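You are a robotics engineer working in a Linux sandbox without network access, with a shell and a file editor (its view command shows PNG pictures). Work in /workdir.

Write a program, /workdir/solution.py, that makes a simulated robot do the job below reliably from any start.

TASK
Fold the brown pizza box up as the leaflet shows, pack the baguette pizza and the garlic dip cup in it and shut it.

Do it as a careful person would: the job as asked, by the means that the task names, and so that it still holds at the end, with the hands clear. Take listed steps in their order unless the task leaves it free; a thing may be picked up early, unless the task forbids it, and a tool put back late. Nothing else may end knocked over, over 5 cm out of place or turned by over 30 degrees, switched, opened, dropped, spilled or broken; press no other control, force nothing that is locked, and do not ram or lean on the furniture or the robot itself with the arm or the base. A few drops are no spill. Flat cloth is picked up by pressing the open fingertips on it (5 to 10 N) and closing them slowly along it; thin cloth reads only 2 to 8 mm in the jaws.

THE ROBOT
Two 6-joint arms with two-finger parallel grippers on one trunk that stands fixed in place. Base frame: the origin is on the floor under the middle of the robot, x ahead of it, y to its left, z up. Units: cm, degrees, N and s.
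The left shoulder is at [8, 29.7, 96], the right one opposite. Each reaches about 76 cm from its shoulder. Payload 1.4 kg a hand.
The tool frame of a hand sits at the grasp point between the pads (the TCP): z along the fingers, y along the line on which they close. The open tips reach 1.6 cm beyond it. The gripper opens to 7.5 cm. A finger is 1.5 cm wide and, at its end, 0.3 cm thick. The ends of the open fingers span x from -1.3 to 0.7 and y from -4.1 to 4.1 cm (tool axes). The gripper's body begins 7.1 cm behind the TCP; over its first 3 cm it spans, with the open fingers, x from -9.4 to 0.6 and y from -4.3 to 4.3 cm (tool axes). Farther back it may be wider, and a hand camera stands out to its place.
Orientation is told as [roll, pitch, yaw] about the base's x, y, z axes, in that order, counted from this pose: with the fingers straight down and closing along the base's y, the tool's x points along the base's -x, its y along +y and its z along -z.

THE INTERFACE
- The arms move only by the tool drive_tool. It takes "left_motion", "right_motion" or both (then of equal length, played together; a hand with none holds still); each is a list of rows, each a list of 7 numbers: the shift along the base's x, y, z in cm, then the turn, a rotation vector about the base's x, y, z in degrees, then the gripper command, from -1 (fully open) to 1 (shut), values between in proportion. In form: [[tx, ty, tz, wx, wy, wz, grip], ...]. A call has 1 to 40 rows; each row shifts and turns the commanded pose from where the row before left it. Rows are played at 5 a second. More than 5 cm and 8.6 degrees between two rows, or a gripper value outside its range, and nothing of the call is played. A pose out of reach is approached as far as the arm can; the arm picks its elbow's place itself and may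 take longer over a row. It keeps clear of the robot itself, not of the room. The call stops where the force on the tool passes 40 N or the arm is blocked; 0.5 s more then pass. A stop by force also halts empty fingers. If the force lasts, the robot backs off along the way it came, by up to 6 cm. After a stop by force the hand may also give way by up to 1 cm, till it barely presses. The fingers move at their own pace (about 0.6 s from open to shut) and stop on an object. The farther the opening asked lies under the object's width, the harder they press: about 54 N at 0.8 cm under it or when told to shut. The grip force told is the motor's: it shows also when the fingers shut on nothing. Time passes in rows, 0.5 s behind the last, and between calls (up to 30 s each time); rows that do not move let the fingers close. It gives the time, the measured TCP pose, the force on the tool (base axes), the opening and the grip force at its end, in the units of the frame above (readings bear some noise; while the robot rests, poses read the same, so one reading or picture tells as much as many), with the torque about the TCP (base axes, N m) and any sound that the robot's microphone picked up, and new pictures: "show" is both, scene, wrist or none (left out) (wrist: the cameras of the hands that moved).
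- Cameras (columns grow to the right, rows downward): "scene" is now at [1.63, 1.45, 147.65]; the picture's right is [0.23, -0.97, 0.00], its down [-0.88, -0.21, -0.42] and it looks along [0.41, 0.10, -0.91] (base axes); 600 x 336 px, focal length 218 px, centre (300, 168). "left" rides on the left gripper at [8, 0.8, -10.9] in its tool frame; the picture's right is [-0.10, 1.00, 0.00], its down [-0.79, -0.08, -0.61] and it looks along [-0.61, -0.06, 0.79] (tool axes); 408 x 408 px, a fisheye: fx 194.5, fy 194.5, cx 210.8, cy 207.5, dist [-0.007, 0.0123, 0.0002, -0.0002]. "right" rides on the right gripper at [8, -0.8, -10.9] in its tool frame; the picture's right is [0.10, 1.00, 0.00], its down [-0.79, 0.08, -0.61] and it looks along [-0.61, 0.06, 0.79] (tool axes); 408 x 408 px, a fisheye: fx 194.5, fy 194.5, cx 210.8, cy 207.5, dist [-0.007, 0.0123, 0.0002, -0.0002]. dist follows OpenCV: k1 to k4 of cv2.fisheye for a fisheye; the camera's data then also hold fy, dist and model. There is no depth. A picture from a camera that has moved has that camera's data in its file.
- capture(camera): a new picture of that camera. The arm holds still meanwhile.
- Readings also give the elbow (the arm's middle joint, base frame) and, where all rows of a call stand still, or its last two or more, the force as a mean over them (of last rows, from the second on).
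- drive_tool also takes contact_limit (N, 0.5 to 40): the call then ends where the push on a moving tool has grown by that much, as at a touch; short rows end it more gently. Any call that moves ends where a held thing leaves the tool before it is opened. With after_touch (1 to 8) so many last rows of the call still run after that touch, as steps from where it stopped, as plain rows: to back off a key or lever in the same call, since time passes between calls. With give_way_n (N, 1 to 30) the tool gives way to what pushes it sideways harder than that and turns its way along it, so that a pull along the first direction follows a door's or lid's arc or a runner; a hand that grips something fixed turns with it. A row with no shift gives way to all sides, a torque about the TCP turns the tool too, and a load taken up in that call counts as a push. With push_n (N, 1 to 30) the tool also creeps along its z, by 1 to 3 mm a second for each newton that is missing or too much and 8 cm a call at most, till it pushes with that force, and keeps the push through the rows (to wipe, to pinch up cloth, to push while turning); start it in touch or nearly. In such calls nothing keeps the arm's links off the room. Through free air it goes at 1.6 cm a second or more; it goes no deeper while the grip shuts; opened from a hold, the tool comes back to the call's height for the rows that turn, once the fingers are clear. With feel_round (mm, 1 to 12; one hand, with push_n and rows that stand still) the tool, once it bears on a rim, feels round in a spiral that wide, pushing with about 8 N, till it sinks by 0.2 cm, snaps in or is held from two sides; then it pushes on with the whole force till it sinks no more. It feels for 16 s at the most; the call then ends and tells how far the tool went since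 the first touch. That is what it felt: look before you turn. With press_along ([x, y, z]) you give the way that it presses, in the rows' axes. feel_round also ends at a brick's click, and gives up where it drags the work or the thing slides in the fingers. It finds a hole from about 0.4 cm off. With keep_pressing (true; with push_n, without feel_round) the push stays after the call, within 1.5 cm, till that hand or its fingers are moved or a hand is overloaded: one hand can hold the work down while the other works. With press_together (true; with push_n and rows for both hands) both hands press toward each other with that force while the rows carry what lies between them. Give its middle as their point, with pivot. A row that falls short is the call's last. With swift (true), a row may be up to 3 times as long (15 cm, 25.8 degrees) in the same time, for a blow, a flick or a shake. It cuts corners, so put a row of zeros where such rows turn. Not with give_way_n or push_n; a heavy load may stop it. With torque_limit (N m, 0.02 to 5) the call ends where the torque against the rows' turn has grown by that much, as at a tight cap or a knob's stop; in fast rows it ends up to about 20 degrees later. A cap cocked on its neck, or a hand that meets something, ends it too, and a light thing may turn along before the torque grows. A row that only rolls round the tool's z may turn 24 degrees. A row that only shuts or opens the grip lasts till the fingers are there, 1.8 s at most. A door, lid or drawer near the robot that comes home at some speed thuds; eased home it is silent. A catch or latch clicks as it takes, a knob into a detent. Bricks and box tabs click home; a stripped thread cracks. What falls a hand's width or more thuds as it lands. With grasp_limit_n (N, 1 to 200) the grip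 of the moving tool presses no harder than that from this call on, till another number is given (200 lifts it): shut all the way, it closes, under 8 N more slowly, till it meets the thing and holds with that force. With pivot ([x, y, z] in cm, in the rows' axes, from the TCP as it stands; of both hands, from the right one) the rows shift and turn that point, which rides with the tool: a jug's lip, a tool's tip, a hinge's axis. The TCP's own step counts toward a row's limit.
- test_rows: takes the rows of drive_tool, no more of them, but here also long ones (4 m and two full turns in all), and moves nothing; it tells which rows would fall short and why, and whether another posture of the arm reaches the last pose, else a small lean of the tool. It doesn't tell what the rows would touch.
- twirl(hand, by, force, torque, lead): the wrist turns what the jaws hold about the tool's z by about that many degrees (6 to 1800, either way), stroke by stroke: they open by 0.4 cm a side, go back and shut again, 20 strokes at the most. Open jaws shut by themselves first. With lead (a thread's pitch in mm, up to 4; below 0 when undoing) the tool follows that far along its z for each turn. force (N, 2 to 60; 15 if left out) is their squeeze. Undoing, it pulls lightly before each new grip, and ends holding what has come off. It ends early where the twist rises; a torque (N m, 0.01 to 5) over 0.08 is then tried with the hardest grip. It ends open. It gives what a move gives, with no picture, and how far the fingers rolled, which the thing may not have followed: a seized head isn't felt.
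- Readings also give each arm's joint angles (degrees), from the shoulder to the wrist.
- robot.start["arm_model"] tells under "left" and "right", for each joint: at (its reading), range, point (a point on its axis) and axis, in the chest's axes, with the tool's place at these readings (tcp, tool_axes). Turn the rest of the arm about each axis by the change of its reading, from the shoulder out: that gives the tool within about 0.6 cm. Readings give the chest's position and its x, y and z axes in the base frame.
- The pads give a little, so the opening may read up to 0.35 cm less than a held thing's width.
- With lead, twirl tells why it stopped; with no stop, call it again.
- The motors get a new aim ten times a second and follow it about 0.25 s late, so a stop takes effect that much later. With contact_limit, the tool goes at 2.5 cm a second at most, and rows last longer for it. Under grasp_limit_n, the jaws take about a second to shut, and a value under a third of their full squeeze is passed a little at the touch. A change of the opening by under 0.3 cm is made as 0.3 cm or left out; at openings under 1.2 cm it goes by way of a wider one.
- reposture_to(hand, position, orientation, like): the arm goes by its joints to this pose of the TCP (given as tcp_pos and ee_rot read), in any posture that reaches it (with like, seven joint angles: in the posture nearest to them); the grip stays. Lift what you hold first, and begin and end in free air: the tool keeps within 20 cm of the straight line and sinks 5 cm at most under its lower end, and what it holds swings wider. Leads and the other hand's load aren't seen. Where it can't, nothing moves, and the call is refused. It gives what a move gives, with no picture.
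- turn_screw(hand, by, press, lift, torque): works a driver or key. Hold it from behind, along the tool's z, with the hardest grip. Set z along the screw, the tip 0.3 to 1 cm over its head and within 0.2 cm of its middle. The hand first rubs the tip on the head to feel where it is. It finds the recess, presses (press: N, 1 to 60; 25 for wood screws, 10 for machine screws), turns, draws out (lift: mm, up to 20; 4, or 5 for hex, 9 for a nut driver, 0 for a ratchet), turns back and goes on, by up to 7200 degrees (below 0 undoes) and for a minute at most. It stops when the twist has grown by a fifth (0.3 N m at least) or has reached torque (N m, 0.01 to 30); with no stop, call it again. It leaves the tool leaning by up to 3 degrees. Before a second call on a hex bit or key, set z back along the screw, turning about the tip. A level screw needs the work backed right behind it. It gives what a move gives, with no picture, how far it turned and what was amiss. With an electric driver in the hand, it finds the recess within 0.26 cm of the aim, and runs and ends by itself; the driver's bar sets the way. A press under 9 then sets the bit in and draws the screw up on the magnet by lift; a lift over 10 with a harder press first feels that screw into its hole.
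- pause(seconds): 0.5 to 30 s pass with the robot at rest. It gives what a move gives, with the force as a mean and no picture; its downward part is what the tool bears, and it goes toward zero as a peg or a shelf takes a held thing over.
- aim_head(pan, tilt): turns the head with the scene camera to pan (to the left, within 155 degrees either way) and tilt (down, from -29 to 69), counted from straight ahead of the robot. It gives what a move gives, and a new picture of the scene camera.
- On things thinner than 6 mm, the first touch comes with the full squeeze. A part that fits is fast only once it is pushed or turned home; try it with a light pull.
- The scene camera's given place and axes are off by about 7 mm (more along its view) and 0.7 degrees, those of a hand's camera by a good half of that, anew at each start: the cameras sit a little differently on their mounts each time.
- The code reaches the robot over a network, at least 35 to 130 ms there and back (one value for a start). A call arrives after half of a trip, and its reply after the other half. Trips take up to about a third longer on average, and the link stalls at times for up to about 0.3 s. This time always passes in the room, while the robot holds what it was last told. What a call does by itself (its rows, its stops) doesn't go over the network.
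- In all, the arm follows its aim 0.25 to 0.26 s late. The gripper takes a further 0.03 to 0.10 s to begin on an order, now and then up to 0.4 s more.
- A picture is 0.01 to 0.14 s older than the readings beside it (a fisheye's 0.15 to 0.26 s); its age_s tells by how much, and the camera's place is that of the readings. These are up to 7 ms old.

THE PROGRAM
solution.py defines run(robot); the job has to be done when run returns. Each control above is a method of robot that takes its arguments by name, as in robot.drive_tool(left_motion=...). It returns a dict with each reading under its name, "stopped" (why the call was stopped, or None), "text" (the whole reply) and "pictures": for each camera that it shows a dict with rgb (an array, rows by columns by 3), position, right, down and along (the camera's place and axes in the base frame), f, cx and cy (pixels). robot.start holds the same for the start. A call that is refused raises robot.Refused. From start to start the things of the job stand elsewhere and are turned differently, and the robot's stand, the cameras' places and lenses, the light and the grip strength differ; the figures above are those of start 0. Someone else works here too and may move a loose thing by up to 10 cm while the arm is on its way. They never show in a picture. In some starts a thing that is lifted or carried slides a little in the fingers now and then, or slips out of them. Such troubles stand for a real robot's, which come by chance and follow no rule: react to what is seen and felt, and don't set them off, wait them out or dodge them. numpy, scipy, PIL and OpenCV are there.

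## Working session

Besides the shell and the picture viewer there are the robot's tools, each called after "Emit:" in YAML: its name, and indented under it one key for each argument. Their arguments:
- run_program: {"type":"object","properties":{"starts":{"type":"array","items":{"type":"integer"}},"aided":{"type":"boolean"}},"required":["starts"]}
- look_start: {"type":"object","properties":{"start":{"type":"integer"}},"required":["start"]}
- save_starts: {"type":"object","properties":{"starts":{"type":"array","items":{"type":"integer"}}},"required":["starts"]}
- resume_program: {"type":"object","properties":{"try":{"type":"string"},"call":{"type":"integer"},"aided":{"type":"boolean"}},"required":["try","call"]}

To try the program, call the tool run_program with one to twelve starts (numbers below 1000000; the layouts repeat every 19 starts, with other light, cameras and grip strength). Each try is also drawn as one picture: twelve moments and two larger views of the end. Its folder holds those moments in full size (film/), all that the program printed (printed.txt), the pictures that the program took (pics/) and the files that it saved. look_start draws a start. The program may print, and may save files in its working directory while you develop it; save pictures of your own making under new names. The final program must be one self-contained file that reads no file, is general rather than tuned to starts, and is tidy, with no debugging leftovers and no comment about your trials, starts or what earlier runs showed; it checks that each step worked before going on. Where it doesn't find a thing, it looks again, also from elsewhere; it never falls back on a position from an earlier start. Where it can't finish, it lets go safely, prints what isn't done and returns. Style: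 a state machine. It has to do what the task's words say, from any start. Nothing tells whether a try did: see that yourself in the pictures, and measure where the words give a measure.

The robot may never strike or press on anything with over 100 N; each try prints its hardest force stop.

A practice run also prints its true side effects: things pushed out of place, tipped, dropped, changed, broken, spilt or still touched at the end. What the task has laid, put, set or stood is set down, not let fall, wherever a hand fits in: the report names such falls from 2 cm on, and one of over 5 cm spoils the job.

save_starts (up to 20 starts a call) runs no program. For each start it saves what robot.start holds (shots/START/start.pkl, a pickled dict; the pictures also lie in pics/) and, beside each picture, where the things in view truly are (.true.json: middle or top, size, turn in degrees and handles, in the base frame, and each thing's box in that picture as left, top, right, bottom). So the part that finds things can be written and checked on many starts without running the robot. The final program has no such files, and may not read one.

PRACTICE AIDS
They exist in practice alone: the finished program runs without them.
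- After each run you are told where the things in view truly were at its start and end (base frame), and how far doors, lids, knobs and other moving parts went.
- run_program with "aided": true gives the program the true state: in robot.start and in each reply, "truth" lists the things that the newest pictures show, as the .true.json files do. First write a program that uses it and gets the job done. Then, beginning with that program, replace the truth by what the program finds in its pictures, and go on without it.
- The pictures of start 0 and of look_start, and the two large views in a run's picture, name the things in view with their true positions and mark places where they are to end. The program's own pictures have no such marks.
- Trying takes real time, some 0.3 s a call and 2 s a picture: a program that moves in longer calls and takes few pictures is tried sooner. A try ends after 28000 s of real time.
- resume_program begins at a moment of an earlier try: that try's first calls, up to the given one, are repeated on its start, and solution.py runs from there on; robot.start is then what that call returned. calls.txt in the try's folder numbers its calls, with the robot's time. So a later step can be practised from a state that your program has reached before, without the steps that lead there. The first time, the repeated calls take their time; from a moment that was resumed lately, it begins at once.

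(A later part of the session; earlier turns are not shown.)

```bash
cd /workdir && cat src/a_head.py src/c_box.py src/f_moves.py
```

```text
"""Folds the pizza box, packs the baguette and the dip cup, and shuts the lid.

`Job`, at the end, is the state machine. It rests on `Folder` (the folds), `Worker` (looking, holding, sliding
and carrying), `Mover` (free ways for the arms), `Sight` (what the pictures tell) and `Body` (the robot's controls).

Lengths are in cm, angles in degrees, forces in N. A pose is a 4x4 matrix.
The box's frame: u across the box, v from the front wall to the lid, z up from the table.
"""
from collections import Counter, namedtuple
from contextlib import suppress
from functools import cache, cached_property

import cv2
import numpy as np
from scipy.ndimage import map_coordinates
from scipy.spatial.distance import cdist
from scipy.spatial.transform import Rotation

HANDS = ('left', 'right')
X, Y, Z = np.eye(3)


def turn(axis, degrees):
    axis = np.asarray(axis, float)
    x, y, z = axis / np.linalg.norm(axis)
    K = np.array([[0, -z, y], [z, 0, -x], [-y, x, 0]])
    return np.eye(3) + sin(degrees) * K + (1 - cos(degrees)) * K @ K


def sin(degrees):
    return np.sin(np.radians(degrees))


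def cos(degrees):
    return np.cos(np.radians(degrees))


def atan(y, x):
    return np.degrees(np.arctan2(y, x))


def unit(v):
    return v / (np.linalg.norm(v, axis=-1, keepdims=True) + 1e-12)


def cross(a, b):
    return np.array([a[1] * b[2] - a[2] * b[1], a[2] * b[0] - a[0] * b[2], a[0] * b[1] - a[1] * b[0]])


def frame(R, p):
    T = np.eye(4)
    T[:3, :3], T[:3, 3] = R, p
    return T


def inverse(T):
    return frame(T[:3, :3].T, -T[:3, :3].T @ T[:3, 3])


def place(T, points):
    return np.asarray(points, float) @ T[:3, :3].T + T[:3, 3]


def nudge(x):
    """The small move of a rotation vector x[:3] and a shift x[3:]."""
    return frame(Rotation.from_rotvec(x[:3], degrees=True).as_matrix(), x[3:6])


def step_between(A, B):
    """Shift and rotation vector, in the outer axes, that lead from pose A to pose B."""
    return np.r_[B[:3, 3] - A[:3, 3], Rotation.from_matrix(B[:3, :3] @ A[:3, :3].T).as_rotvec(degrees=True)]


def apart(A, B):
    """Distance and angle between two poses."""
    step = step_between(A, B)
    return np.linalg.norm(step[:3]), np.linalg.norm(step[3:])

# ---------------------------------------------------------------- the box and the bench

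CARD = .3
NOTHING = np.zeros((0, 4))
Panel = namedtuple('Panel', 'parent crease axis outline')


def _mirrored(points):
    return [(-u, v) for u, v in points[::-1]]


def _whole(half):
    return half + _mirrored(half)


def _cut_pattern():
    """Each panel with its parent, a point on its crease, the axis of its fold and its outline in the flat blank."""
    panels = {
        'base': Panel(None, None, None, _whole([(9.05, -9.55), (9.05, 9.55)])),
        'front': Panel('base', (0, -9.55), (-1, 0), _whole([(9.05, -13.87), (9.05, -9.55)])),
        'top': Panel('front', (0, -13.87), (-1, 0), _whole([(8.7, -14.55), (8.7, -13.87)])),
        'inner': Panel('top', (0, -14.55), (-1, 0), _whole(
            [(3.3, -18.53), (3.6, -18.83), (6.4, -18.83), (6.7, -18.53), (8.4, -18.53), (8.7, -14.55)])),
        'back': Panel('base', (0, 9.55), (1, 0), _whole([(9.05, 9.55), (9.05, 13.87)])),
        'lid': Panel('back', (0, 13.87), (1, 0), _whole([(8.58, 13.87), (8.58, 32.)])),
        'flap': Panel('lid', (0, 32.), (1, 0), _whole([(7.95, 32.), (6.85, 35.35)]))}
    for s, tag in ((1, '+'), (-1, '-')):
        put = list if s > 0 else _mirrored
        panels['side' + tag] = Panel('base', (9.05 * s, 0), (0, -s), put(
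            [(9.05, -9.22), (13.35, -9.22), (13.35, 9.22), (9.05, 9.22)]))
        panels['fear' + tag] = Panel('side' + tag, (0, -9.22), (-1, 0), put(
            [(9.33, -14.67), (12.1, -14.67), (13.08, -12.7), (13.08, -9.22), (9.33, -9.22)]))
        panels['bear' + tag] = Panel('side' + tag, (0, 9.22), (1, 0), put(
            [(9.33, 9.22), (13.08, 9.22), (13.08, 12.2), (12.1, 14.09), (9.33, 14.09)]))
        panels['wing' + tag] = Panel('lid', (8.58 * s, 0), (0, -s), put(
            [(8.58, 14.4), (9.8, 15.05), (10.8, 16.2), (11.93, 18.25), (11.93, 29.85), (8.58, 31.2)]))
    return panels


PANELS = _cut_pattern()
HINGES = [name for name in PANELS if name != 'base']
EARS = ('fear+', 'fear-', 'bear+', 'bear-')
FRONT = ('front', 'top', 'inner', 'fear+', 'fear-')
LID = ('back', 'lid', 'flap', 'wing+', 'wing-')


def panel_frames(angles):
    """For each panel the move from the flat blank to its folded place, in the box's frame."""
    frames = {'base': np.eye(4)}
    for name in HINGES:
        panel = PANELS[name]
        R, at = turn([*panel.axis, 0], angles[name]), np.array([*panel.crease, CARD / 2])
        frames[name] = frames[panel.parent] @ frame(R, at - R @ at)
    return frames


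def _along_rim(outline, pitch, margin):
    """Points along a panel's outline, each with the outward direction."""
    rim = np.array(outline, float)
    for a, b in zip(rim, np.roll(rim, -1, 0)):
        length, along = np.linalg.norm(b - a), unit(b - a)
        outward = np.array([along[1], -along[0]])
        outward *= -1 if cv2.pointPolygonTest(np.float32(rim), tuple((a + b) / 2 + .05 * outward), False) > 0 else 1
        for t in np.arange(margin, length - margin, pitch):
            yield a + t * along, outward


def _scatter(outline, pitch=1.2):
    """Points over a panel's mid-plane and along its rim."""
    points = [point for point, _ in _along_rim(outline, pitch, 0)]
    (u0, v0), (u1, v1) = np.min(outline, 0), np.max(outline, 0)
    points += [(u, v) for u in np.arange(u0, u1, pitch) for v in np.arange(v0, v1, pitch)
               if cv2.pointPolygonTest(np.float32(outline), (u, v), True) > .4]
    return np.c_[points, np.full(len(points), CARD / 2)]


def _panel_map():
    """The flat blank drawn at 20 cells a cm; each cell holds its panel's number."""
    cells = np.full((1600, 1600), -1, np.int32)
    for k, panel in enumerate(PANELS.values()):
        cv2.fillPoly(cells, [np.int32(np.round(np.array(panel.outline) * 20 + 800))], k)
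    return cells


SCATTER = {name: _scatter(panel.outline) for name, panel in PANELS.items()}
PANEL_MAP = _panel_map()


def panel_at(points):
    cells = np.clip(np.round(points[..., :2] * 20 + 800), 0, 1599).astype(int)
    return PANEL_MAP[cells[..., 1], cells[..., 0]]


def ears_of(side):
    return [ear for ear in EARS if PANELS[ear].parent == side]


def over_floor(box, pose):
    return abs((inverse(box) @ pose)[:2, 3]).max() < 9


class Scene:
    """What is known of the bench and the things on it."""

    def __init__(self):
        self.table = 74.
        self.box = None
        self.angles = dict.fromkeys(HINGES, 0.)
        self.front_edge = self.right_edge = None
        self.clutter = NOTHING
        self.food, self.packed = {}, set()

    def loose(self):
        return [name for name in sorted(self.food) if name not in self.packed]

    def within_edges(self, points):
        """How far these points lie within the table's edges."""
        return (np.atleast_2d(points)[:, :2] - [self.front_edge, self.right_edge]).min()

    def opened(self):
        """How far the back wall and the lid are bent together; shut, it is 180."""
        return self.angles['back'] + self.angles['lid']

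    def box_points(self, without=()):
        frames = panel_frames(self.angles)
        return np.vstack([place(frames[name], SCATTER[name]) for name in PANELS if name not in without])

    def box_balls(self, without=()):
        """Spheres over the parts of the box that stand off the table."""
        points = self.box_points(without)
        points = points[points[:, 2] > .7]
        return np.c_[place(self.box, points), np.full(len(points), CARD / 2)]

    def lid_balls(self, *openings):
        """Spheres over the lid as it stands when opened by each of these angles."""
        stances = [panel_frames({**self.angles, 'back': min(opened, 90), 'lid': max(opened - 90, 0)})
                   for opened in openings]
        points = np.vstack([place(frames[name], SCATTER[name][::2]) for frames in stances for name in LID[1:]])
        return np.c_[place(self.box, points), np.full(len(points), .3)]

    def food_balls(self, without=()):
        balls = [placed_balls(pose, FOOD[name].balls) for name, pose in self.food.items() if name not in without]
        return np.vstack([NOTHING, *balls])

    def obstacles(self, without=()):
        return np.vstack([self.box_balls(without), self.food_balls(without), self.clutter])


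Food = namedtuple('Food', 'length width height grip squeeze coloured balls')
FOOD = {'baguette': Food(length=15., width=5.2, height=2.6, grip=4.3, squeeze=3., coloured=(1.9, 2.6),
                         balls=np.array([(x, y, 1.3, 1.5) for x in np.linspace(-6, 6, 9) for y in (-1.2, 1.2)])),
        'cup': Food(length=5.4, width=5.4, height=2.9, grip=4.8, squeeze=5., coloured=(2.8, 2.9),
                    balls=np.array([(1.4 * cos(a), 1.4 * sin(a), 1.8, 1.5) for a in range(0, 360, 60)]))}


# ---------------------------------------------------------------- moving about

class Setback(Exception):
    """A step did not go as planned; the state machine looks again and retries."""


# A move starts from its hover(); its outline() has goals that stand for all of it.
Option = namedtuple('Option', 'hand move cost')


def grip_axes(closing, lean=0., roll=0., flip=1):
    """Tool axes with the fingers down and closing along the level direction `closing`.

    The hand then rolls about that direction and leans towards it; `flip` picks the camera's side.
    """
    along = unit(np.asarray(closing, float))
    aside = cross(Z, along)
    return turn(aside, lean) @ turn(along, roll) @ np.array([flip * aside, flip * along, -Z]).T


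def lifted(pose, height):
    return frame(pose[:3, :3], pose[:3, 3] + height * Z)


def between(A, B, t):
    step = t * step_between(A, B)
    return frame(Rotation.from_rotvec(step[3:], degrees=True).as_matrix() @ A[:3, :3], A[:3, 3] + step[:3])


def hand_at(goal):
    return placed_balls(goal.pose, hand_balls(goal.width))


def taken_by(hand, goal):
    return np.vstack(arm_balls(hand, joints_of(hand, goal.pose), goal.width))


def swept(option):
    """Spheres over all that the arm takes up during a move."""
    return np.vstack([taken_by(option.hand, goal) for goal in option.move.outline()])


class Viewpoint:
    """The open hand's camera looks along `sight` at a target, just beyond the fingertips."""

    def __init__(self, target, distance, sight, yaw):
        tilt = turn(cross(-Z, sight) + 1e-6 * X, np.degrees(np.arccos(-sight[2])))
        R = tilt @ turn(Z, yaw) @ FINGERS_DOWN @ turn(Y, 10)
        self.pose = frame(R, target - distance * sight - R @ CAMERA_AT)

    def outline(self):
        return [Goal(self.pose, OPEN)]


class Mover:
    """Judges poses and takes a hand through free air."""
    PARKED = {'left': np.array([50., -10, 100, 70, 0, 0]), 'right': np.array([-50., -10, 100, 70, 0, 0])}
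    PACE = np.array([3, 3, 4, 6, 6, 8])  # joint steps of a route
    # How far the corners of a route lie ahead of its ends, to the arm's own side and above them
    ARCHES = ((0, 0, 0), (0, 0, 3), (0, 0, 6), (5, 0, 4), (0, 5, 3), (0, 0, 10), (0, 9, 5), (8, 0, 10), (-8, 0, 10),
              (0, 14, 8), (0, 0, 15), (-6, 10, 14), (0, 0, 20), (-12, 0, 20), (-6, 0, 26))

    def __init__(self, body, scene):
        self.body, self.scene = body, scene
        self.busy = set()

    def clearance(self, hand, q, width, obstacles):
        """Free space round the arm; the fingers may come down to the table."""
        balls = np.vstack(arm_balls(hand, q, width))
        bulky = balls[balls[:, 3] > 1]
        return min(gap(balls, obstacles), (bulky[:, 2] - bulky[:, 3]).min() - self.scene.table)

    def ease(self, hand, goals, obstacles, enough=-np.inf, snug=NOTHING):
        """How well the arm can do these goals: above 0 it can, and 1 is with room to spare.

        The fingers may come close to what is `snug`.
        """
        arm, worst = self.body.arms[hand], 1.
        for goal in goals:
            free = arm.command(goal.pose)
            loaded = free if goal.force is None else arm.command(goal.pose, goal.force, goal.at)
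            worst = min(worst, (leeway(free) - 1) / 12, (leeway(loaded) - 1) / 12, (23 - abs(loaded - free).max()) / 3)
            if worst > enough:
                q = joints_of(hand, goal.pose)
                worst = min(worst, (self.clearance(hand, q, goal.width, obstacles) - .3) / 1.5,
                            4 * gap(arm_balls(hand, q, goal.width)[0], snug),
                            body_gap(hand, free, goal.width) / 1.5, body_gap(hand, loaded, goal.width) / 1.5)
            if worst <= enough:
                break
        return worst

    def choose(self, options, obstacles, snug=NOTHING, least=0.):
        """The option with the most ease less its cost, or None where none can be done."""
        best, best_score = None, -np.inf
        taken = np.vstack([obstacles] + [self.body.balls(hand) + [0, 0, 0, 1] for hand in self.busy])
        for option in sorted(options, key=lambda option: option.cost):
            if 1 - option.cost <= best_score:
                break
            ease = self.ease(option.hand, option.move.outline(), taken, max(best_score + option.cost, least), snug)
            if ease > least and ease - option.cost > best_score:
                best, best_score = option, ease - option.cost
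        return best

    def way(self, hand, pose):
        """How many steps the arm is from a pose."""
        return abs((joints_of(hand, pose) - joints_of(hand, self.body.aim[hand])) / self.PACE).max()

    def _arches(self, hand, start, end):
        """Routes of joint angles from start to end, the lowest first."""
        for out, aside, rise in self.ARCHES:
            corners, shift = [start], frame(np.eye(3), [out, aside * np.sign(SHOULDER[hand][1]), rise])
            for q in (start, end) if rise else ():
                high = joints_of(hand, shift @ links_of(hand, q).tool)
                high[2] = max(high[2], FORE_BEND + 12)
                asked = self.body.arms[hand].command(links_of(hand, high).tool)[3]
                high[3] += np.clip(asked, -85, 85) - asked
                corners.append(high)
            corners.append(end)
            yield [a + (b - a) * t for a, b in zip(corners, corners[1:])
                   for t in np.linspace(0, 1, int((abs(b - a) / self.PACE).max()) + 2)[1:]]

    def _route(self, hand, start, end, width, obstacles, wary):
        """The poses of the lowest clear arch; if possible, it is as tight as its ends only near them."""
        @cache
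        def margins(q):
            pose = links_of(hand, q).tool
            return pose, np.array([self.clearance(hand, q, width, obstacles), pose[2, 3] - self.scene.table,
                                   body_gap(hand, self.body.arms[hand].command(pose), width)])

        def clear(q, room, growth):
            pose, has = margins(q)
            near_ends = [tight - .3 + growth * np.linalg.norm((pose - at)[:3, 3])
                         for at, tight in map(margins, (tuple(start), tuple(end)))]
            return (has >= np.min([(room, 6, .5 + wary), *near_ends], 0)).all()

        routes = [[tuple(q) for q in route] for route in self._arches(hand, start, end)]
        for room, growth in ((3, .4), (3, .1), (3, 0), (2, 0), (1.3, 0)):
            for route in routes:
                if all(clear(q, room, growth) for q in route):
                    return [margins(q)[0] for q in route]
        return None

    def travel(self, hand, pose, width=None, may_shoo=True):
        """Takes the hand through free air to a pose, moving the other arm aside if it is idle and in the way."""
        body, end = self.body, joints_of(hand, pose)
        may_shoo = may_shoo and other(hand) not in self.busy
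        for attempt in range(4):
            obstacles = np.vstack([self.scene.obstacles(), body.balls(other(hand))])
            span = max(body.width(hand), width or 0)
            route = None
            if gap(np.vstack(arm_balls(hand, end, span)), body.balls(other(hand))) > (5 if may_shoo else .3):
                route = self._route(hand, body.joints(hand), end, span, obstacles, attempt)
            if route is None and may_shoo:
                self.park(other(hand))
                may_shoo = False
                continue
            if route is None:
                raise Setback('no free way for the %s hand' % hand)
            goals = [Goal(step, width) for step in route]
            if body.move(hand, *goals, speed=4.5, spin=8.4, wait=2) and not body.strayed(hand):
                return
        raise Setback('the %s hand does not get to its place' % hand)

    def make_way(self, option):
        """Parks the other arm if it is idle and near to what this move takes up."""
        idle = other(option.hand)
        if idle not in self.busy and gap(swept(option), self.body.balls(idle)) < 5:
            self.park(idle)

    def park(self, hand):
        pose = links_of(hand, self.PARKED[hand]).tool
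        if self.way(hand, pose) > 2:
            self.travel(hand, pose, may_shoo=False)


# ---------------------------------------------------------------- holding and sliding the box

def tip_goal(R, tip, force=None, width=0.):
    return Goal(frame(R, tip - TIP * R[:, 2]), width, force, tip)


class Press:
    """The lowest edge of the shut fingertips bears with a force on a spot of the box."""

    def __init__(self, box, R, spot, force):
        self.box, self.R, self.spot, self.force = box, R, spot, force
        end = SHUT_FINGERS[:8] @ R.T
        self.edge = end[end[:, 2] < end[:, 2].min() + .15].mean(0)

    def goal(self, lift=0., force=None):
        return tip_goal(self.R, place(self.box, self.spot) - self.edge + lift * Z, force)

    def bearing(self, pose):
        """Where on the box a hand in this pose bears."""
        return place(inverse(self.box), place(pose, [0, 0, TIP]) + self.edge)

    def hover(self):
        return self.goal(6)

    def landing(self):
        return [self.goal(1), self.goal(), self.goal(force=self.force)]

    def leaving(self):
        return [self.goal(), self.hover()]

    def outline(self):
        return [self.hover(), self.landing()[-1]]


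class Slide:
    """Both open fingertips press on the box's floor and draw it over the table.

    They can turn it only while it glides, so a short way with much turn is lengthened by loops.
    """
    PRESS, DRAG, LOOP = 17., .35, 1.5

    def __init__(self, start, end, spot, yaw, roll, spread):
        self.spread, self.grip = spread, frame(grip_axes(turn(Z, yaw) @ Y, 0, roll), [*spot, CARD])
        shift, spin = apart(start, end)
        self.loops = min(int(np.ceil(max(.6 * spin - shift - 1.5, 0) / 9)), 3)
        lag = np.clip(step_between(start, end)[5], -3, 3)
        self.start, self.end = start @ self.grip, end @ self.grip @ frame(turn(self.grip[2, :3], lag), 0 * Z)

    def tips(self, t):
        phase = 360 * self.loops * t
        loop = self.LOOP * np.array([1 - cos(phase), sin(phase), 0])
        return frame(np.eye(3), loop) @ between(self.start, self.end, t)

    def goal(self, t, press=0., drag=0., lift=0.):
        tips, way = lifted(self.tips(t), lift), (self.tips(t + .005) - self.tips(t - .005))[:3, 3] * 100
        return tip_goal(tips[:3, :3], tips[:3, 3], press * (drag * way / max(np.linalg.norm(way), 1) - Z), self.spread)

    def box_at(self, t):
        return self.tips(t) @ inverse(self.grip)

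    def hover(self):
        return self.goal(0, lift=6.5)

    def landing(self):
        return [self.goal(0, lift=1), self.goal(0), self.goal(0, self.PRESS)]

    def drawing(self):
        return [self.goal(t, self.PRESS, self.DRAG) for t in np.linspace(0, 1, 9 + 12 * self.loops)]

    def leaving(self):
        return [self.goal(1, self.PRESS / 2), self.goal(1), self.goal(1, lift=6.5)]

    def outline(self):
        return [self.hover(), *self.drawing()[::4], self.leaving()[-1]]
```

```bash
cd /workdir && cat src/m_work.py src/p_job.py
```

```text
# ---------------------------------------------------------------- working by sight

def slanted(azimuth, slant):
    return np.array([sin(slant) * cos(azimuth), sin(slant) * sin(azimuth), -cos(slant)])


class Worker:
    """The skills that the steps of the job share: looking, holding, sliding the box and carrying food."""

    def __init__(self, robot):
        self.body, self.scene = Body(robot), Scene()
        self.sight, self.mover = Sight(self.body, self.scene), Mover(self.body, self.scene)
        self.holding = {}

    # Looking

    def look(self, camera):
        shot = self.sight.shoot(camera)
        return shot if self.sight.observe(shot) else None

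    def sees_box(self, hand):
        return bool(self.look(hand) or self.look('scene'))

    def view(self, hands, target, distance, sights, yaws=range(-90, 91, 30)):
        """Takes a hand to where it sees the target along one of the sights, each given with its cost."""
        options = [Option(hand, view, cost + self.mover.way(hand, view.pose) / 60 + abs(yaw - np.mean(yaws)) / 400)
                   for sight, cost in sights for yaw in yaws for view in [Viewpoint(target, distance, sight, yaw)]
                   for hand in hands if hand not in self.mover.busy and view.pose[2, 3] > self.scene.table + 5]
        option = self.mover.choose(options, self.scene.obstacles() + [0, 0, 0, 1.5])
        if option:
            self.mover.travel(option.hand, option.move.pose, OPEN)
        return option

    def inspect(self, *names, within=2., hands=HANDS):
        """Measures folds, from other places too if one picture leaves them in doubt."""
        used = []
        for _ in range(2 + len(names)):
            name = max(names, key=self.sight.spread)
            if self.sight.spread(name) < within:
                return
            target = place(self.scene.box @ panel_frames(self.scene.angles)[name], SCATTER[name].mean(0))
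            sights = [-Z] + [slanted(azimuth, slant) for azimuth in range(0, 360, 45) for slant in (20, 40)]
            marks = np.array([self.sight.telling(target - 23 * sight, name) for sight in sights])
            repeats = np.array([sum(np.linalg.norm(sight - s) < .4 for n, s in used if n == name) for sight in sights])
            costs = 1 - marks / marks.max() + repeats / 2
            option = self.view(hands, target, 23, list(zip(sights, costs)))
            if option is None:
                break
            used.append((name, option.move.pose[:3, :3] @ turn(Y, -10)[:, 2]))
            self.look(option.hand)
        if max(map(self.sight.spread, names)) > 2 * within:
            self.sight.may_bend(20, **{name: 1})
            raise Setback('cannot see how the %s stands' % name)

    def approach(self, option):
        """Goes to hover over the box and takes its bearings from there; tells whether the box is still in its place."""
        before, hand, goal = self.scene.box, option.hand, option.move.hover()
        self.mover.make_way(option)
        self.mover.travel(hand, goal.pose, goal.width)
        if not self.sees_box(hand):
            raise Setback('the box is not where it was')
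        return self.near_enough(before, self.scene.box, 1.25)

    def spot_food(self, shot):
        """Notes the food that a picture of the whole bench shows in a new place."""
        scene, eye = self.scene, self.sight.camera(shot)[:3, 3]
        for name in set(FOOD) - (scene.packed & set(scene.food)):
            known = scene.food.get(name)
            pose = find_food(self.sight, shot, name, scene.table + CARD * (name in scene.packed))
            if pose is None:
                continue
            in_full_view = not behind(shot.hiding, eye, place(pose, FOOD[name].balls[:, :3]), 1.5).any()
            moved = known is not None and cdist(Layout.spine(name, known), Layout.spine(name, pose)).min(1).max() > 2
            if known is None or moved and in_full_view:
                scene.food[name] = pose

    def find_closely(self, name):
        """Measures a food from above with a hand's camera."""
        for attempt in range(3):
            if attempt or name not in self.scene.food:
                self.scene.food.pop(name, None)
                for hand in HANDS:
                    self.mover.park(hand)
                self.body.aim_head(*HEAD_VIEWS[attempt])
                self.spot_food(self.sight.shoot('scene'))
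            if name in self.scene.food:
                spot = self.scene.food[name][:3, 3]
                sights = [(-Z, 0)] + [(slanted(azimuth, slant), slant / 80)
                                      for azimuth in range(-90, 91, 45) for slant in (20, 40)]
                option = self.view(HANDS, spot, 25, sights)
                if option and self.see_food(option.hand, name) is not None:
                    return self.scene.food[name]
        raise Setback('the %s is not in sight' % name)

    def see_food(self, hand, name, held=False):
        """Looks for a food round its last known pose."""
        scene, shot = self.scene, self.sight.shoot(hand)
        self.sight.observe(shot, span=0)
        near = scene.food[name]
        foot = near[2, 3] if held else scene.table + CARD * over_floor(scene.box, near)
        pose = find_food(self.sight, shot, name, foot, near)
        if pose is not None:
            ray = unit(pose[:3, 3] - self.sight.camera(shot)[:3, 3])
            away = unit(ray * [1, 1, 0])
            farther = (pose - near)[:3, 3] @ away
            if abs(farther) < 2:  # a flat view tells the distance badly
                pose[:3, 3] -= farther * max(1 - (ray[2] / .6) ** 2, 0) * away
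            scene.food[name] = pose
        return pose

    # Holding the box

    def own_side(self, hand):
        """The ways from the box to this hand's end of it and to its shoulder."""
        box = self.scene.box
        return [(1 if hand == 'left' else -1) * box[:3, 1], unit((SHOULDER[hand] - box[:3, 3]) * [1, 1, 0])]

    def plan_hold(self, hand, spots, force, avoid, least, leans=(20, 35), without=()):
        """A way to hold the box down at one of the spots that keeps off the spheres `avoid`."""
        presses = [(Press(self.scene.box, R, spot, force), cost + .1 * k)
                   for k, spot in enumerate(spots) for R, cost in free_axes(self.own_side(hand), leans)]
        options = [Option(hand, press, cost + max(3 - room, 0) / 2) for press, cost in presses
                   for room in [gap(taken_by(hand, press.landing()[-1]), avoid)] if room > .8]
        return self.mover.choose(options, self.scene.obstacles(without), least=least)

    def hold(self, option):
        """Puts a hand on the box; tells whether the box was still in its place for that."""
        hand, press = option.hand, option.move
        if not self.approach(option):
            return False
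        press.box, self.holding[hand] = self.scene.box, press
        self.mover.busy.add(hand)
        self.body.move(hand, press.hover(), press.landing()[0], speed=2.5)
        if not self.body.move(hand, *press.landing()[1:], speed=.7, wait=1):
            raise Setback('the %s hand cannot hold the box down' % hand)
        if self.body.pose(hand)[2, 3] < press.goal().pose[2, 3] - 1.5:
            raise Setback('the %s hand has slipped off the box' % hand)
        return True

    def reseat(self, hand):
        """Sets a holding hand down anew if it has come to rest beside its spot."""
        press = self.holding[hand]
        spot = press.spot
        for _ in range(2):
            off = (press.bearing(self.body.pose(hand)) - spot) * [1, 1, 0]
            if abs(off[1]) < .25:
                return
            self.body.move(hand, press.goal(), press.goal(1))
            press.spot = press.spot - off
            self.body.move(hand, *press.landing(), speed=.7, wait=1)

    def set_up(self, planner):
        """Plans a move with a hold, puts one hand on the box and the other over its place; gives the move's option."""
        for _ in range(4):
            option, hold = self.planned(planner)
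            if self.hold(hold) and self.approach(option):
                return option
            self.let_go()
        raise Setback('the box does not stay in its place')

    def let_go(self, hands=HANDS):
        for hand in filter(self.holding.get, hands):
            self.body.move(hand, *self.holding.pop(hand).leaving())
            self.mover.busy.discard(hand)

    # Placing the box

    def plan_slide(self, station):
        scene = self.scene
        aboard = np.vstack([scene.box_balls(), scene.food_balls(scene.loose())])
        lid = scene.box_balls(set(PANELS) - set(LID))
        spots = [(0, 4), (0, 0), (3, 4), (-3, 4)]
        if scene.packed:
            spots = [(u, v) for u in (0, 3, -3, 5.5, -5.5) for v in (4, 0, -3, -5.5, 6)]
        slides = [(Slide(scene.box, station, (u, v), yaw, roll, spread),
                   abs(roll) / 60 + abs(v - 4) / 30 + abs(u) / 15 + (OPEN - spread) / 5)
                  for u, v in spots for yaw in range(-120, 121, 30)
                  for roll in (0, 15, -15, 30) for spread in (OPEN, 3.5)]
        options = [Option(hand, slide, cost) for slide, cost in slides
                   if gap(hand_at(slide.goal(0)), aboard) > .4 for hand in HANDS
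                   if all(gap(taken_by(hand, goal), lid) > 1.5 for goal in (slide.hover(), slide.goal(0)))]
        return self.mover.choose(options, np.vstack([scene.food_balls(scene.packed), scene.clutter]))

    @staticmethod
    def near_enough(box, station, slack=1.):
        shift, spin = apart(box, station)
        return shift < 1.2 * slack and spin < 3.5 * slack

    def slide(self, station):
        """Draws the box to a station, after taking the food out of its way."""
        for _ in range(4):
            shift, spin = apart(self.scene.box, station)
            self.clear(station)
            if self.near_enough(self.scene.box, station):
                return
            option = self.plan_slide(station) or self.plan_slide(between(self.scene.box, station, .5))
            if option is None:
                raise Setback('cannot slide the box')
            hand, slide = option.hand, option.move
            if not self.approach(option):
                continue
            slide.start = self.scene.box @ slide.grip
            self.body.move(hand, slide.landing()[0], speed=2.5)
            if self.body.move(hand, *slide.landing()[1:], speed=.7, wait=1):
                self.body.move(hand, *slide.drawing(), speed=1, spin=2, wait=2)
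            self.body.move(hand, *slide.leaving(), wait=1)
            self.sight.box_may_move(1 + shift / 10, 2 + spin / 5, slide.box_at(1))
            if not self.look('scene') and not self.look(hand):
                raise Setback('lost sight of the box')
            self.look(hand)

    def slide_near(self, wanted):
        """Draws the box to the best station near this x, y and yaw; tells whether there is one."""
        stations = Layout(self.scene).stations(np.array(wanted))
        if stations:
            self.slide(stations[0])
        return bool(stations)

    def stations(self, count=180):
        """Places for the box, the nearest to its present one first."""
        here = self.scene.box
        return Layout(self.scene).stations(np.r_[here[:2, 3], atan(here[1, 0], here[0, 0])], count)

    def tend_bench(self):
        """Makes room again if somebody has moved the box or the food."""
        self.spot_food(self.sight.shoot('scene'))
        layout = Layout(self.scene)
        if layout.in_the_way(self.scene.box, 1.5) or layout.borne(self.scene.box) < -.5:
            for station in self.stations()[:1]:
                self.slide(station)

    def station_for(self, planner, least, count):
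        """One of the `count` nearest places at which the planner finds a move with that ease."""
        here = self.scene.box
        try:
            for self.scene.box in self.stations(count)[::count // 60]:
                if not self.near_enough(here, self.scene.box, 1.4) and planner(least):
                    return self.scene.box
            return None
        finally:
            self.scene.box = here

    def planned(self, planner):
        """The planner's choice; if the arms cannot do it here, the box is first slid to where they can."""
        self.tend_bench()
        for _ in range(3):
            plan = planner(0.)
            if plan:
                return plan
            station = self.station_for(planner, .35, 180)
            station = self.station_for(planner, .05, 600) if station is None else station
            if station is None:
                break
            self.slide(station)
        raise Setback('the arms cannot reach for the next move')

    # Carrying food

    def clear(self, station):
        """Sets aside the food that is in the way of the work at this station."""
        for _ in range(4):
            for name in Layout(self.scene).in_the_way(station):
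                self.find_closely(name)
            moves = Layout(self.scene).clearing(station)[1]
            if not moves:
                return
            self.bring(*moves[0])

    def plan_carry(self, name, places):
        """The best way to take a food to one of the places, each given with its cost."""
        scene, start = self.scene, self.scene.food[name]
        snug = np.vstack([scene.box_balls(), scene.food_balls([name])])
        places = places[:12] + places[12::len(places) // 12 + 1]
        ends = [(pose @ frame(turn(Z, yaw), 0 * Z), cost) for pose, cost in places
                for yaw in range(0, 360, 180 if name == 'baguette' else 30)]
        ends = [(end, cost + apart(start, end)[1] / 400) for end, cost in ends]
        grips = [(hand, grasp, cost) for hand in HANDS for grasp, cost in grasps(name)
                 if self.mover.ease(hand, [Goal(start @ grasp, OPEN)], scene.clutter, 0, snug) > 0]
        options = [Option(hand, Carry(name, start, end, grasp), cost + extra)
                   for hand, grasp, cost in grips for end, extra in ends]
        return self.mover.choose(options, scene.clutter, snug)

    def bring(self, name, places):
        """Carries a food to one of the places or, if no one grip does for that, nearer."""
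        option = self.plan_carry(name, places) or self.plan_carry(name, Layout(self.scene).nearer(name))
        if option is None:
            raise Setback('no way to carry the ' + name)
        self.mover.make_way(option)
        self.pick(option.hand, name, option.move)
        self.put(option.hand, name, option.move)

    def pick(self, hand, name, carry):
        self.mover.travel(hand, carry.hover().pose, OPEN)
        seen = self.see_food(hand, name)
        if seen is None or apart(carry.start, seen)[0] > 2 or apart(carry.start, seen)[1] > 12:
            raise Setback('the %s has been moved' % name)
        carry.start = seen
        self.body.move(hand, carry.hover(), carry.at(seen, OPEN, 2.5))
        if not self.body.move(hand, carry.taking(), speed=.8, wait=1):
            raise Setback('the fingers do not get round the ' + name)
        self.body.move(hand, Goal(width=carry.food.grip), wait=12, grasp_limit_n=carry.food.squeeze)
        for _ in range(3):
            if self.body.width(hand) > carry.food.grip + .65:  # the fingertips drag on the table
                carry.grasp = lifted(carry.grasp, .4)
                self.body.move(hand, carry.at(seen, carry.food.grip), wait=12, grasp_limit_n=carry.food.squeeze)
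        self.check_held(hand, name)

    def put(self, hand, name, carry):
        """Sets the held food down at the carry's end or, if it cannot get there or the box has gone, where it lay."""
        scene, body, box, grasp = self.scene, self.body, self.scene.box, carry.grasp
        width, squeeze = body.width(hand), body.squeeze(hand)
        for end in (carry.end, carry.end, carry.end, carry.start, carry.start):
            packing = over_floor(box, end)
            carry = Carry(name, body.pose(hand) @ inverse(carry.grasp), end, carry.grasp)
            arrived = body.move(hand, *carry.carrying(scene.obstacles([name])), speed=1.5, spin=6, wait=2)
            self.check_held(hand, name)
            if body.squeeze(hand) < .6 * squeeze or body.width(hand) < width - .15:
                carry.grasp = lifted(grasp, Carry.SAG)  # it has slid down, and must not be pressed on to the floor
            scene.food[name] = held = body.pose(hand) @ inverse(carry.grasp)
            if arrived and (not packing or self.sees_box(hand) and self.near_enough(box, scene.box, 1.25)):
                break
        seen = self.see_food(hand, name, held=True)  # it may have slid along the fingers
        if seen is not None and apart(held, seen)[0] < 4:
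            carry.grasp = inverse(seen) @ body.pose(hand)
        body.move(hand, carry.at(carry.end, lift=held[2, 3] - carry.end[2, 3]), carry.setting(), speed=.8, wait=2)
        body.move(hand, *carry.leaving(), wait=1)
        scene.food[name] = carry.end
        self.see_food(hand, name)

    def check_held(self, hand, name):
        if self.body.squeeze(hand) < .6 or self.body.width(hand) > FOOD[name].width + .3:
            self.body.move(hand, Goal(width=OPEN), wait=4)
            del self.scene.food[name]
            raise Setback('the %s is not in the fingers' % name)

    # Leaving off

    def withdraw(self):
        """Lifts both hands off the work and takes them out of the way."""
        self.let_go()
        for hand in HANDS:
            pose = self.body.pose(hand)
            if pose[2, 3] < self.scene.table + 10:
                self.body.move(hand, Goal(lifted(pose, self.scene.table + 10 - pose[2, 3])), wait=2)
        for hand in HANDS * 2:  # one may be in the other's way at first
            with suppress(Setback):
                self.mover.park(hand)


# ---------------------------------------------------------------- the job

# The box's x, y and yaw for which the arms best reach the tray and the lid
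TRAY_STATION, LID_STATION = (40., 15., 2.), (42., 11., 5.)
HEAD_VIEWS = ((10, 58), (-10, 55), (28, 52))
STEPS = ('survey', 'make_room', 'raise_sides', 'fold_ears', 'roll_front', 'raise_back', 'fold_lid', 'pack', 'shut')
SIDE_RESTS = [{side: angle} for side in ('side+', 'side-') for angle in (20, 42, 64)]
FRONT_RESTS = [dict(zip(FRONT, angles)) for angles in ((52, 55, 42), (52, 53, 64), (90, 74, 106), (22, 22, 12))]
LID_RESTS = [dict(zip(LID, angles))
             for angles in ((10, 12), (34, 13), (43, 25), (45, 48), (58, 58), (82, 56), (88, 75), (40, 120))]
SHUT = 172.  # a lid that rests this far down has its flap behind the front wall
MOST_SETBACKS = 7  # in one step


class Job(Folder):
    """The state machine. Each state does what is still missing of its step, checks it, and names the next state."""

    def work(self, state=STEPS[0]):
        setbacks = Counter()
        while state != 'done':
            if state in STEPS:
                self.step = state
            try:
                state = getattr(self, state)()
            except (Setback, self.body.robot.Refused) as trouble:
                print('%s: %s' % (self.step, trouble))
                setbacks[self.step] += 1
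                if setbacks[self.step] > MOST_SETBACKS:
                    break
                state = 'recover'
        self.withdraw()
        if state == 'done':
            print('The box is folded, packed and shut.')
        else:
            print('Not done: ' + ', '.join(STEPS[STEPS.index(self.step):]))

    def find_box(self):
        """Clears the view and finds the box, whose loose folds may have sprung elsewhere, and the food."""
        self.withdraw()
        self.sight.box_may_move(1, 3)
        guesses = {'fold_ears': SIDE_RESTS, 'roll_front': FRONT_RESTS * self.front_raised, 'raise_back': LID_RESTS[:4],
                   'fold_lid': LID_RESTS[:4], 'pack': LID_RESTS,
                   'shut': [{**rest, 'flap': 66} for rest in LID_RESTS] + [LidShut.HOME]}.get(self.step, ())
        for pan, tilt in HEAD_VIEWS:
            self.body.aim_head(pan, tilt)
            shot = self.sight.shoot('scene')
            if self.sight.reconsider(shot, guesses):
                self.spot_food(shot)
                return shot
        raise Setback('the box is not in sight')

    def recover(self):
        self.find_box()
        return self.step

    def survey(self):
        map_bench(self.sight, self.find_box())
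        fallbacks = [(slanted(azimuth, slant), .2 + slant / 200) for azimuth in (-40, 0, 40) for slant in (20, 40)]
        for hand, v in zip(HANDS, (10, -2)):
            for azimuth, slant, yaw in ((0, 10, 0), (45, 25, 50), (-45, 25, -50), (180, 15, 0)):
                sights = [(slanted(azimuth, slant), 0), *fallbacks]
                if self.view([hand], place(self.scene.box, [0, v, 0]), 28, sights, (yaw - 25, yaw, yaw + 25)):
                    self.look(hand)
            self.mover.park(hand)
        shot = self.look('scene')
        if shot is None:
            raise Setback('the box is not in sight')
        self.spot_food(shot)
        map_bench(self.sight, shot)
        return 'make_room'

    def make_room(self):
        for name in set(FOOD) - set(self.scene.food):
            self.find_closely(name)
        if not self.slide_near(TRAY_STATION):
            raise Setback('there is no room to work in')
        return 'raise_sides'

    def raise_sides(self):
        for name in ('side+', 'side-'):
            self.crease(name, 84.5, 152)
        return 'fold_ears'

    def fold_ears(self):
        for ear in EARS:
            self.sweep_ear(ear, *((70, 143) if ear[0] == 'f' else (76, 150)))
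        for name in ('side+', 'side-'):
            self.straighten(name)
        for ear in EARS:  # one that was only wedged against the floor may have come free
            self.sight.may_bend(14, **{ear: 1})
        self.inspect(*EARS, within=3.5)
        if min(map(self.scene.angles.get, EARS)) < 64:
            raise Setback('an ear has sprung back')
        return 'roll_front'

    def roll_front(self):
        if self.front_raised:
            self.find_front()
        if self.scene.angles['front'] < Roll.RAISED:
            self.crease('inner', 13, 60)
        self.roll_over()
        self.press_tabs()
        self.withdraw()
        self.sight.lock(**Roll.LOCKED)
        return 'raise_back'

    def raise_back(self):
        if self.scene.opened() < LidPush.LOWEST:
            self.slide_near(LID_STATION)
        self.lift_lid()
        return 'fold_lid'

    def fold_lid(self):
        for name in ('wing+', 'wing-'):
            self.fold_in(name, 84, 154, 7)
        self.fold_in('flap', 60, 122, 1)
        self.planned(self.plan_shut)  # the box is best moved while it is empty
        return 'pack'

    def pack(self):
        for _ in range(7):
            self.find_box()
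            for name in FOOD:
                self.find_closely(name)
                if not self.inside(name):
                    self.scene.packed.discard(name)
                    self.bring(name, self.berths(name))
                    break
                self.scene.packed.add(name)
            else:
                return 'shut'
        raise Setback('the food does not lie well in the box')

    def shut(self):
        for _ in range(4):
            self.sight.may_bend(5, lid=1)
            self.inspect('lid', 'back', within=2)
            if self.scene.opened() >= SHUT:
                return 'done'
            self.shut_lid()
            self.find_box()
        raise Setback('the lid does not stay shut')


def run(robot):
    Job(robot).work()
```

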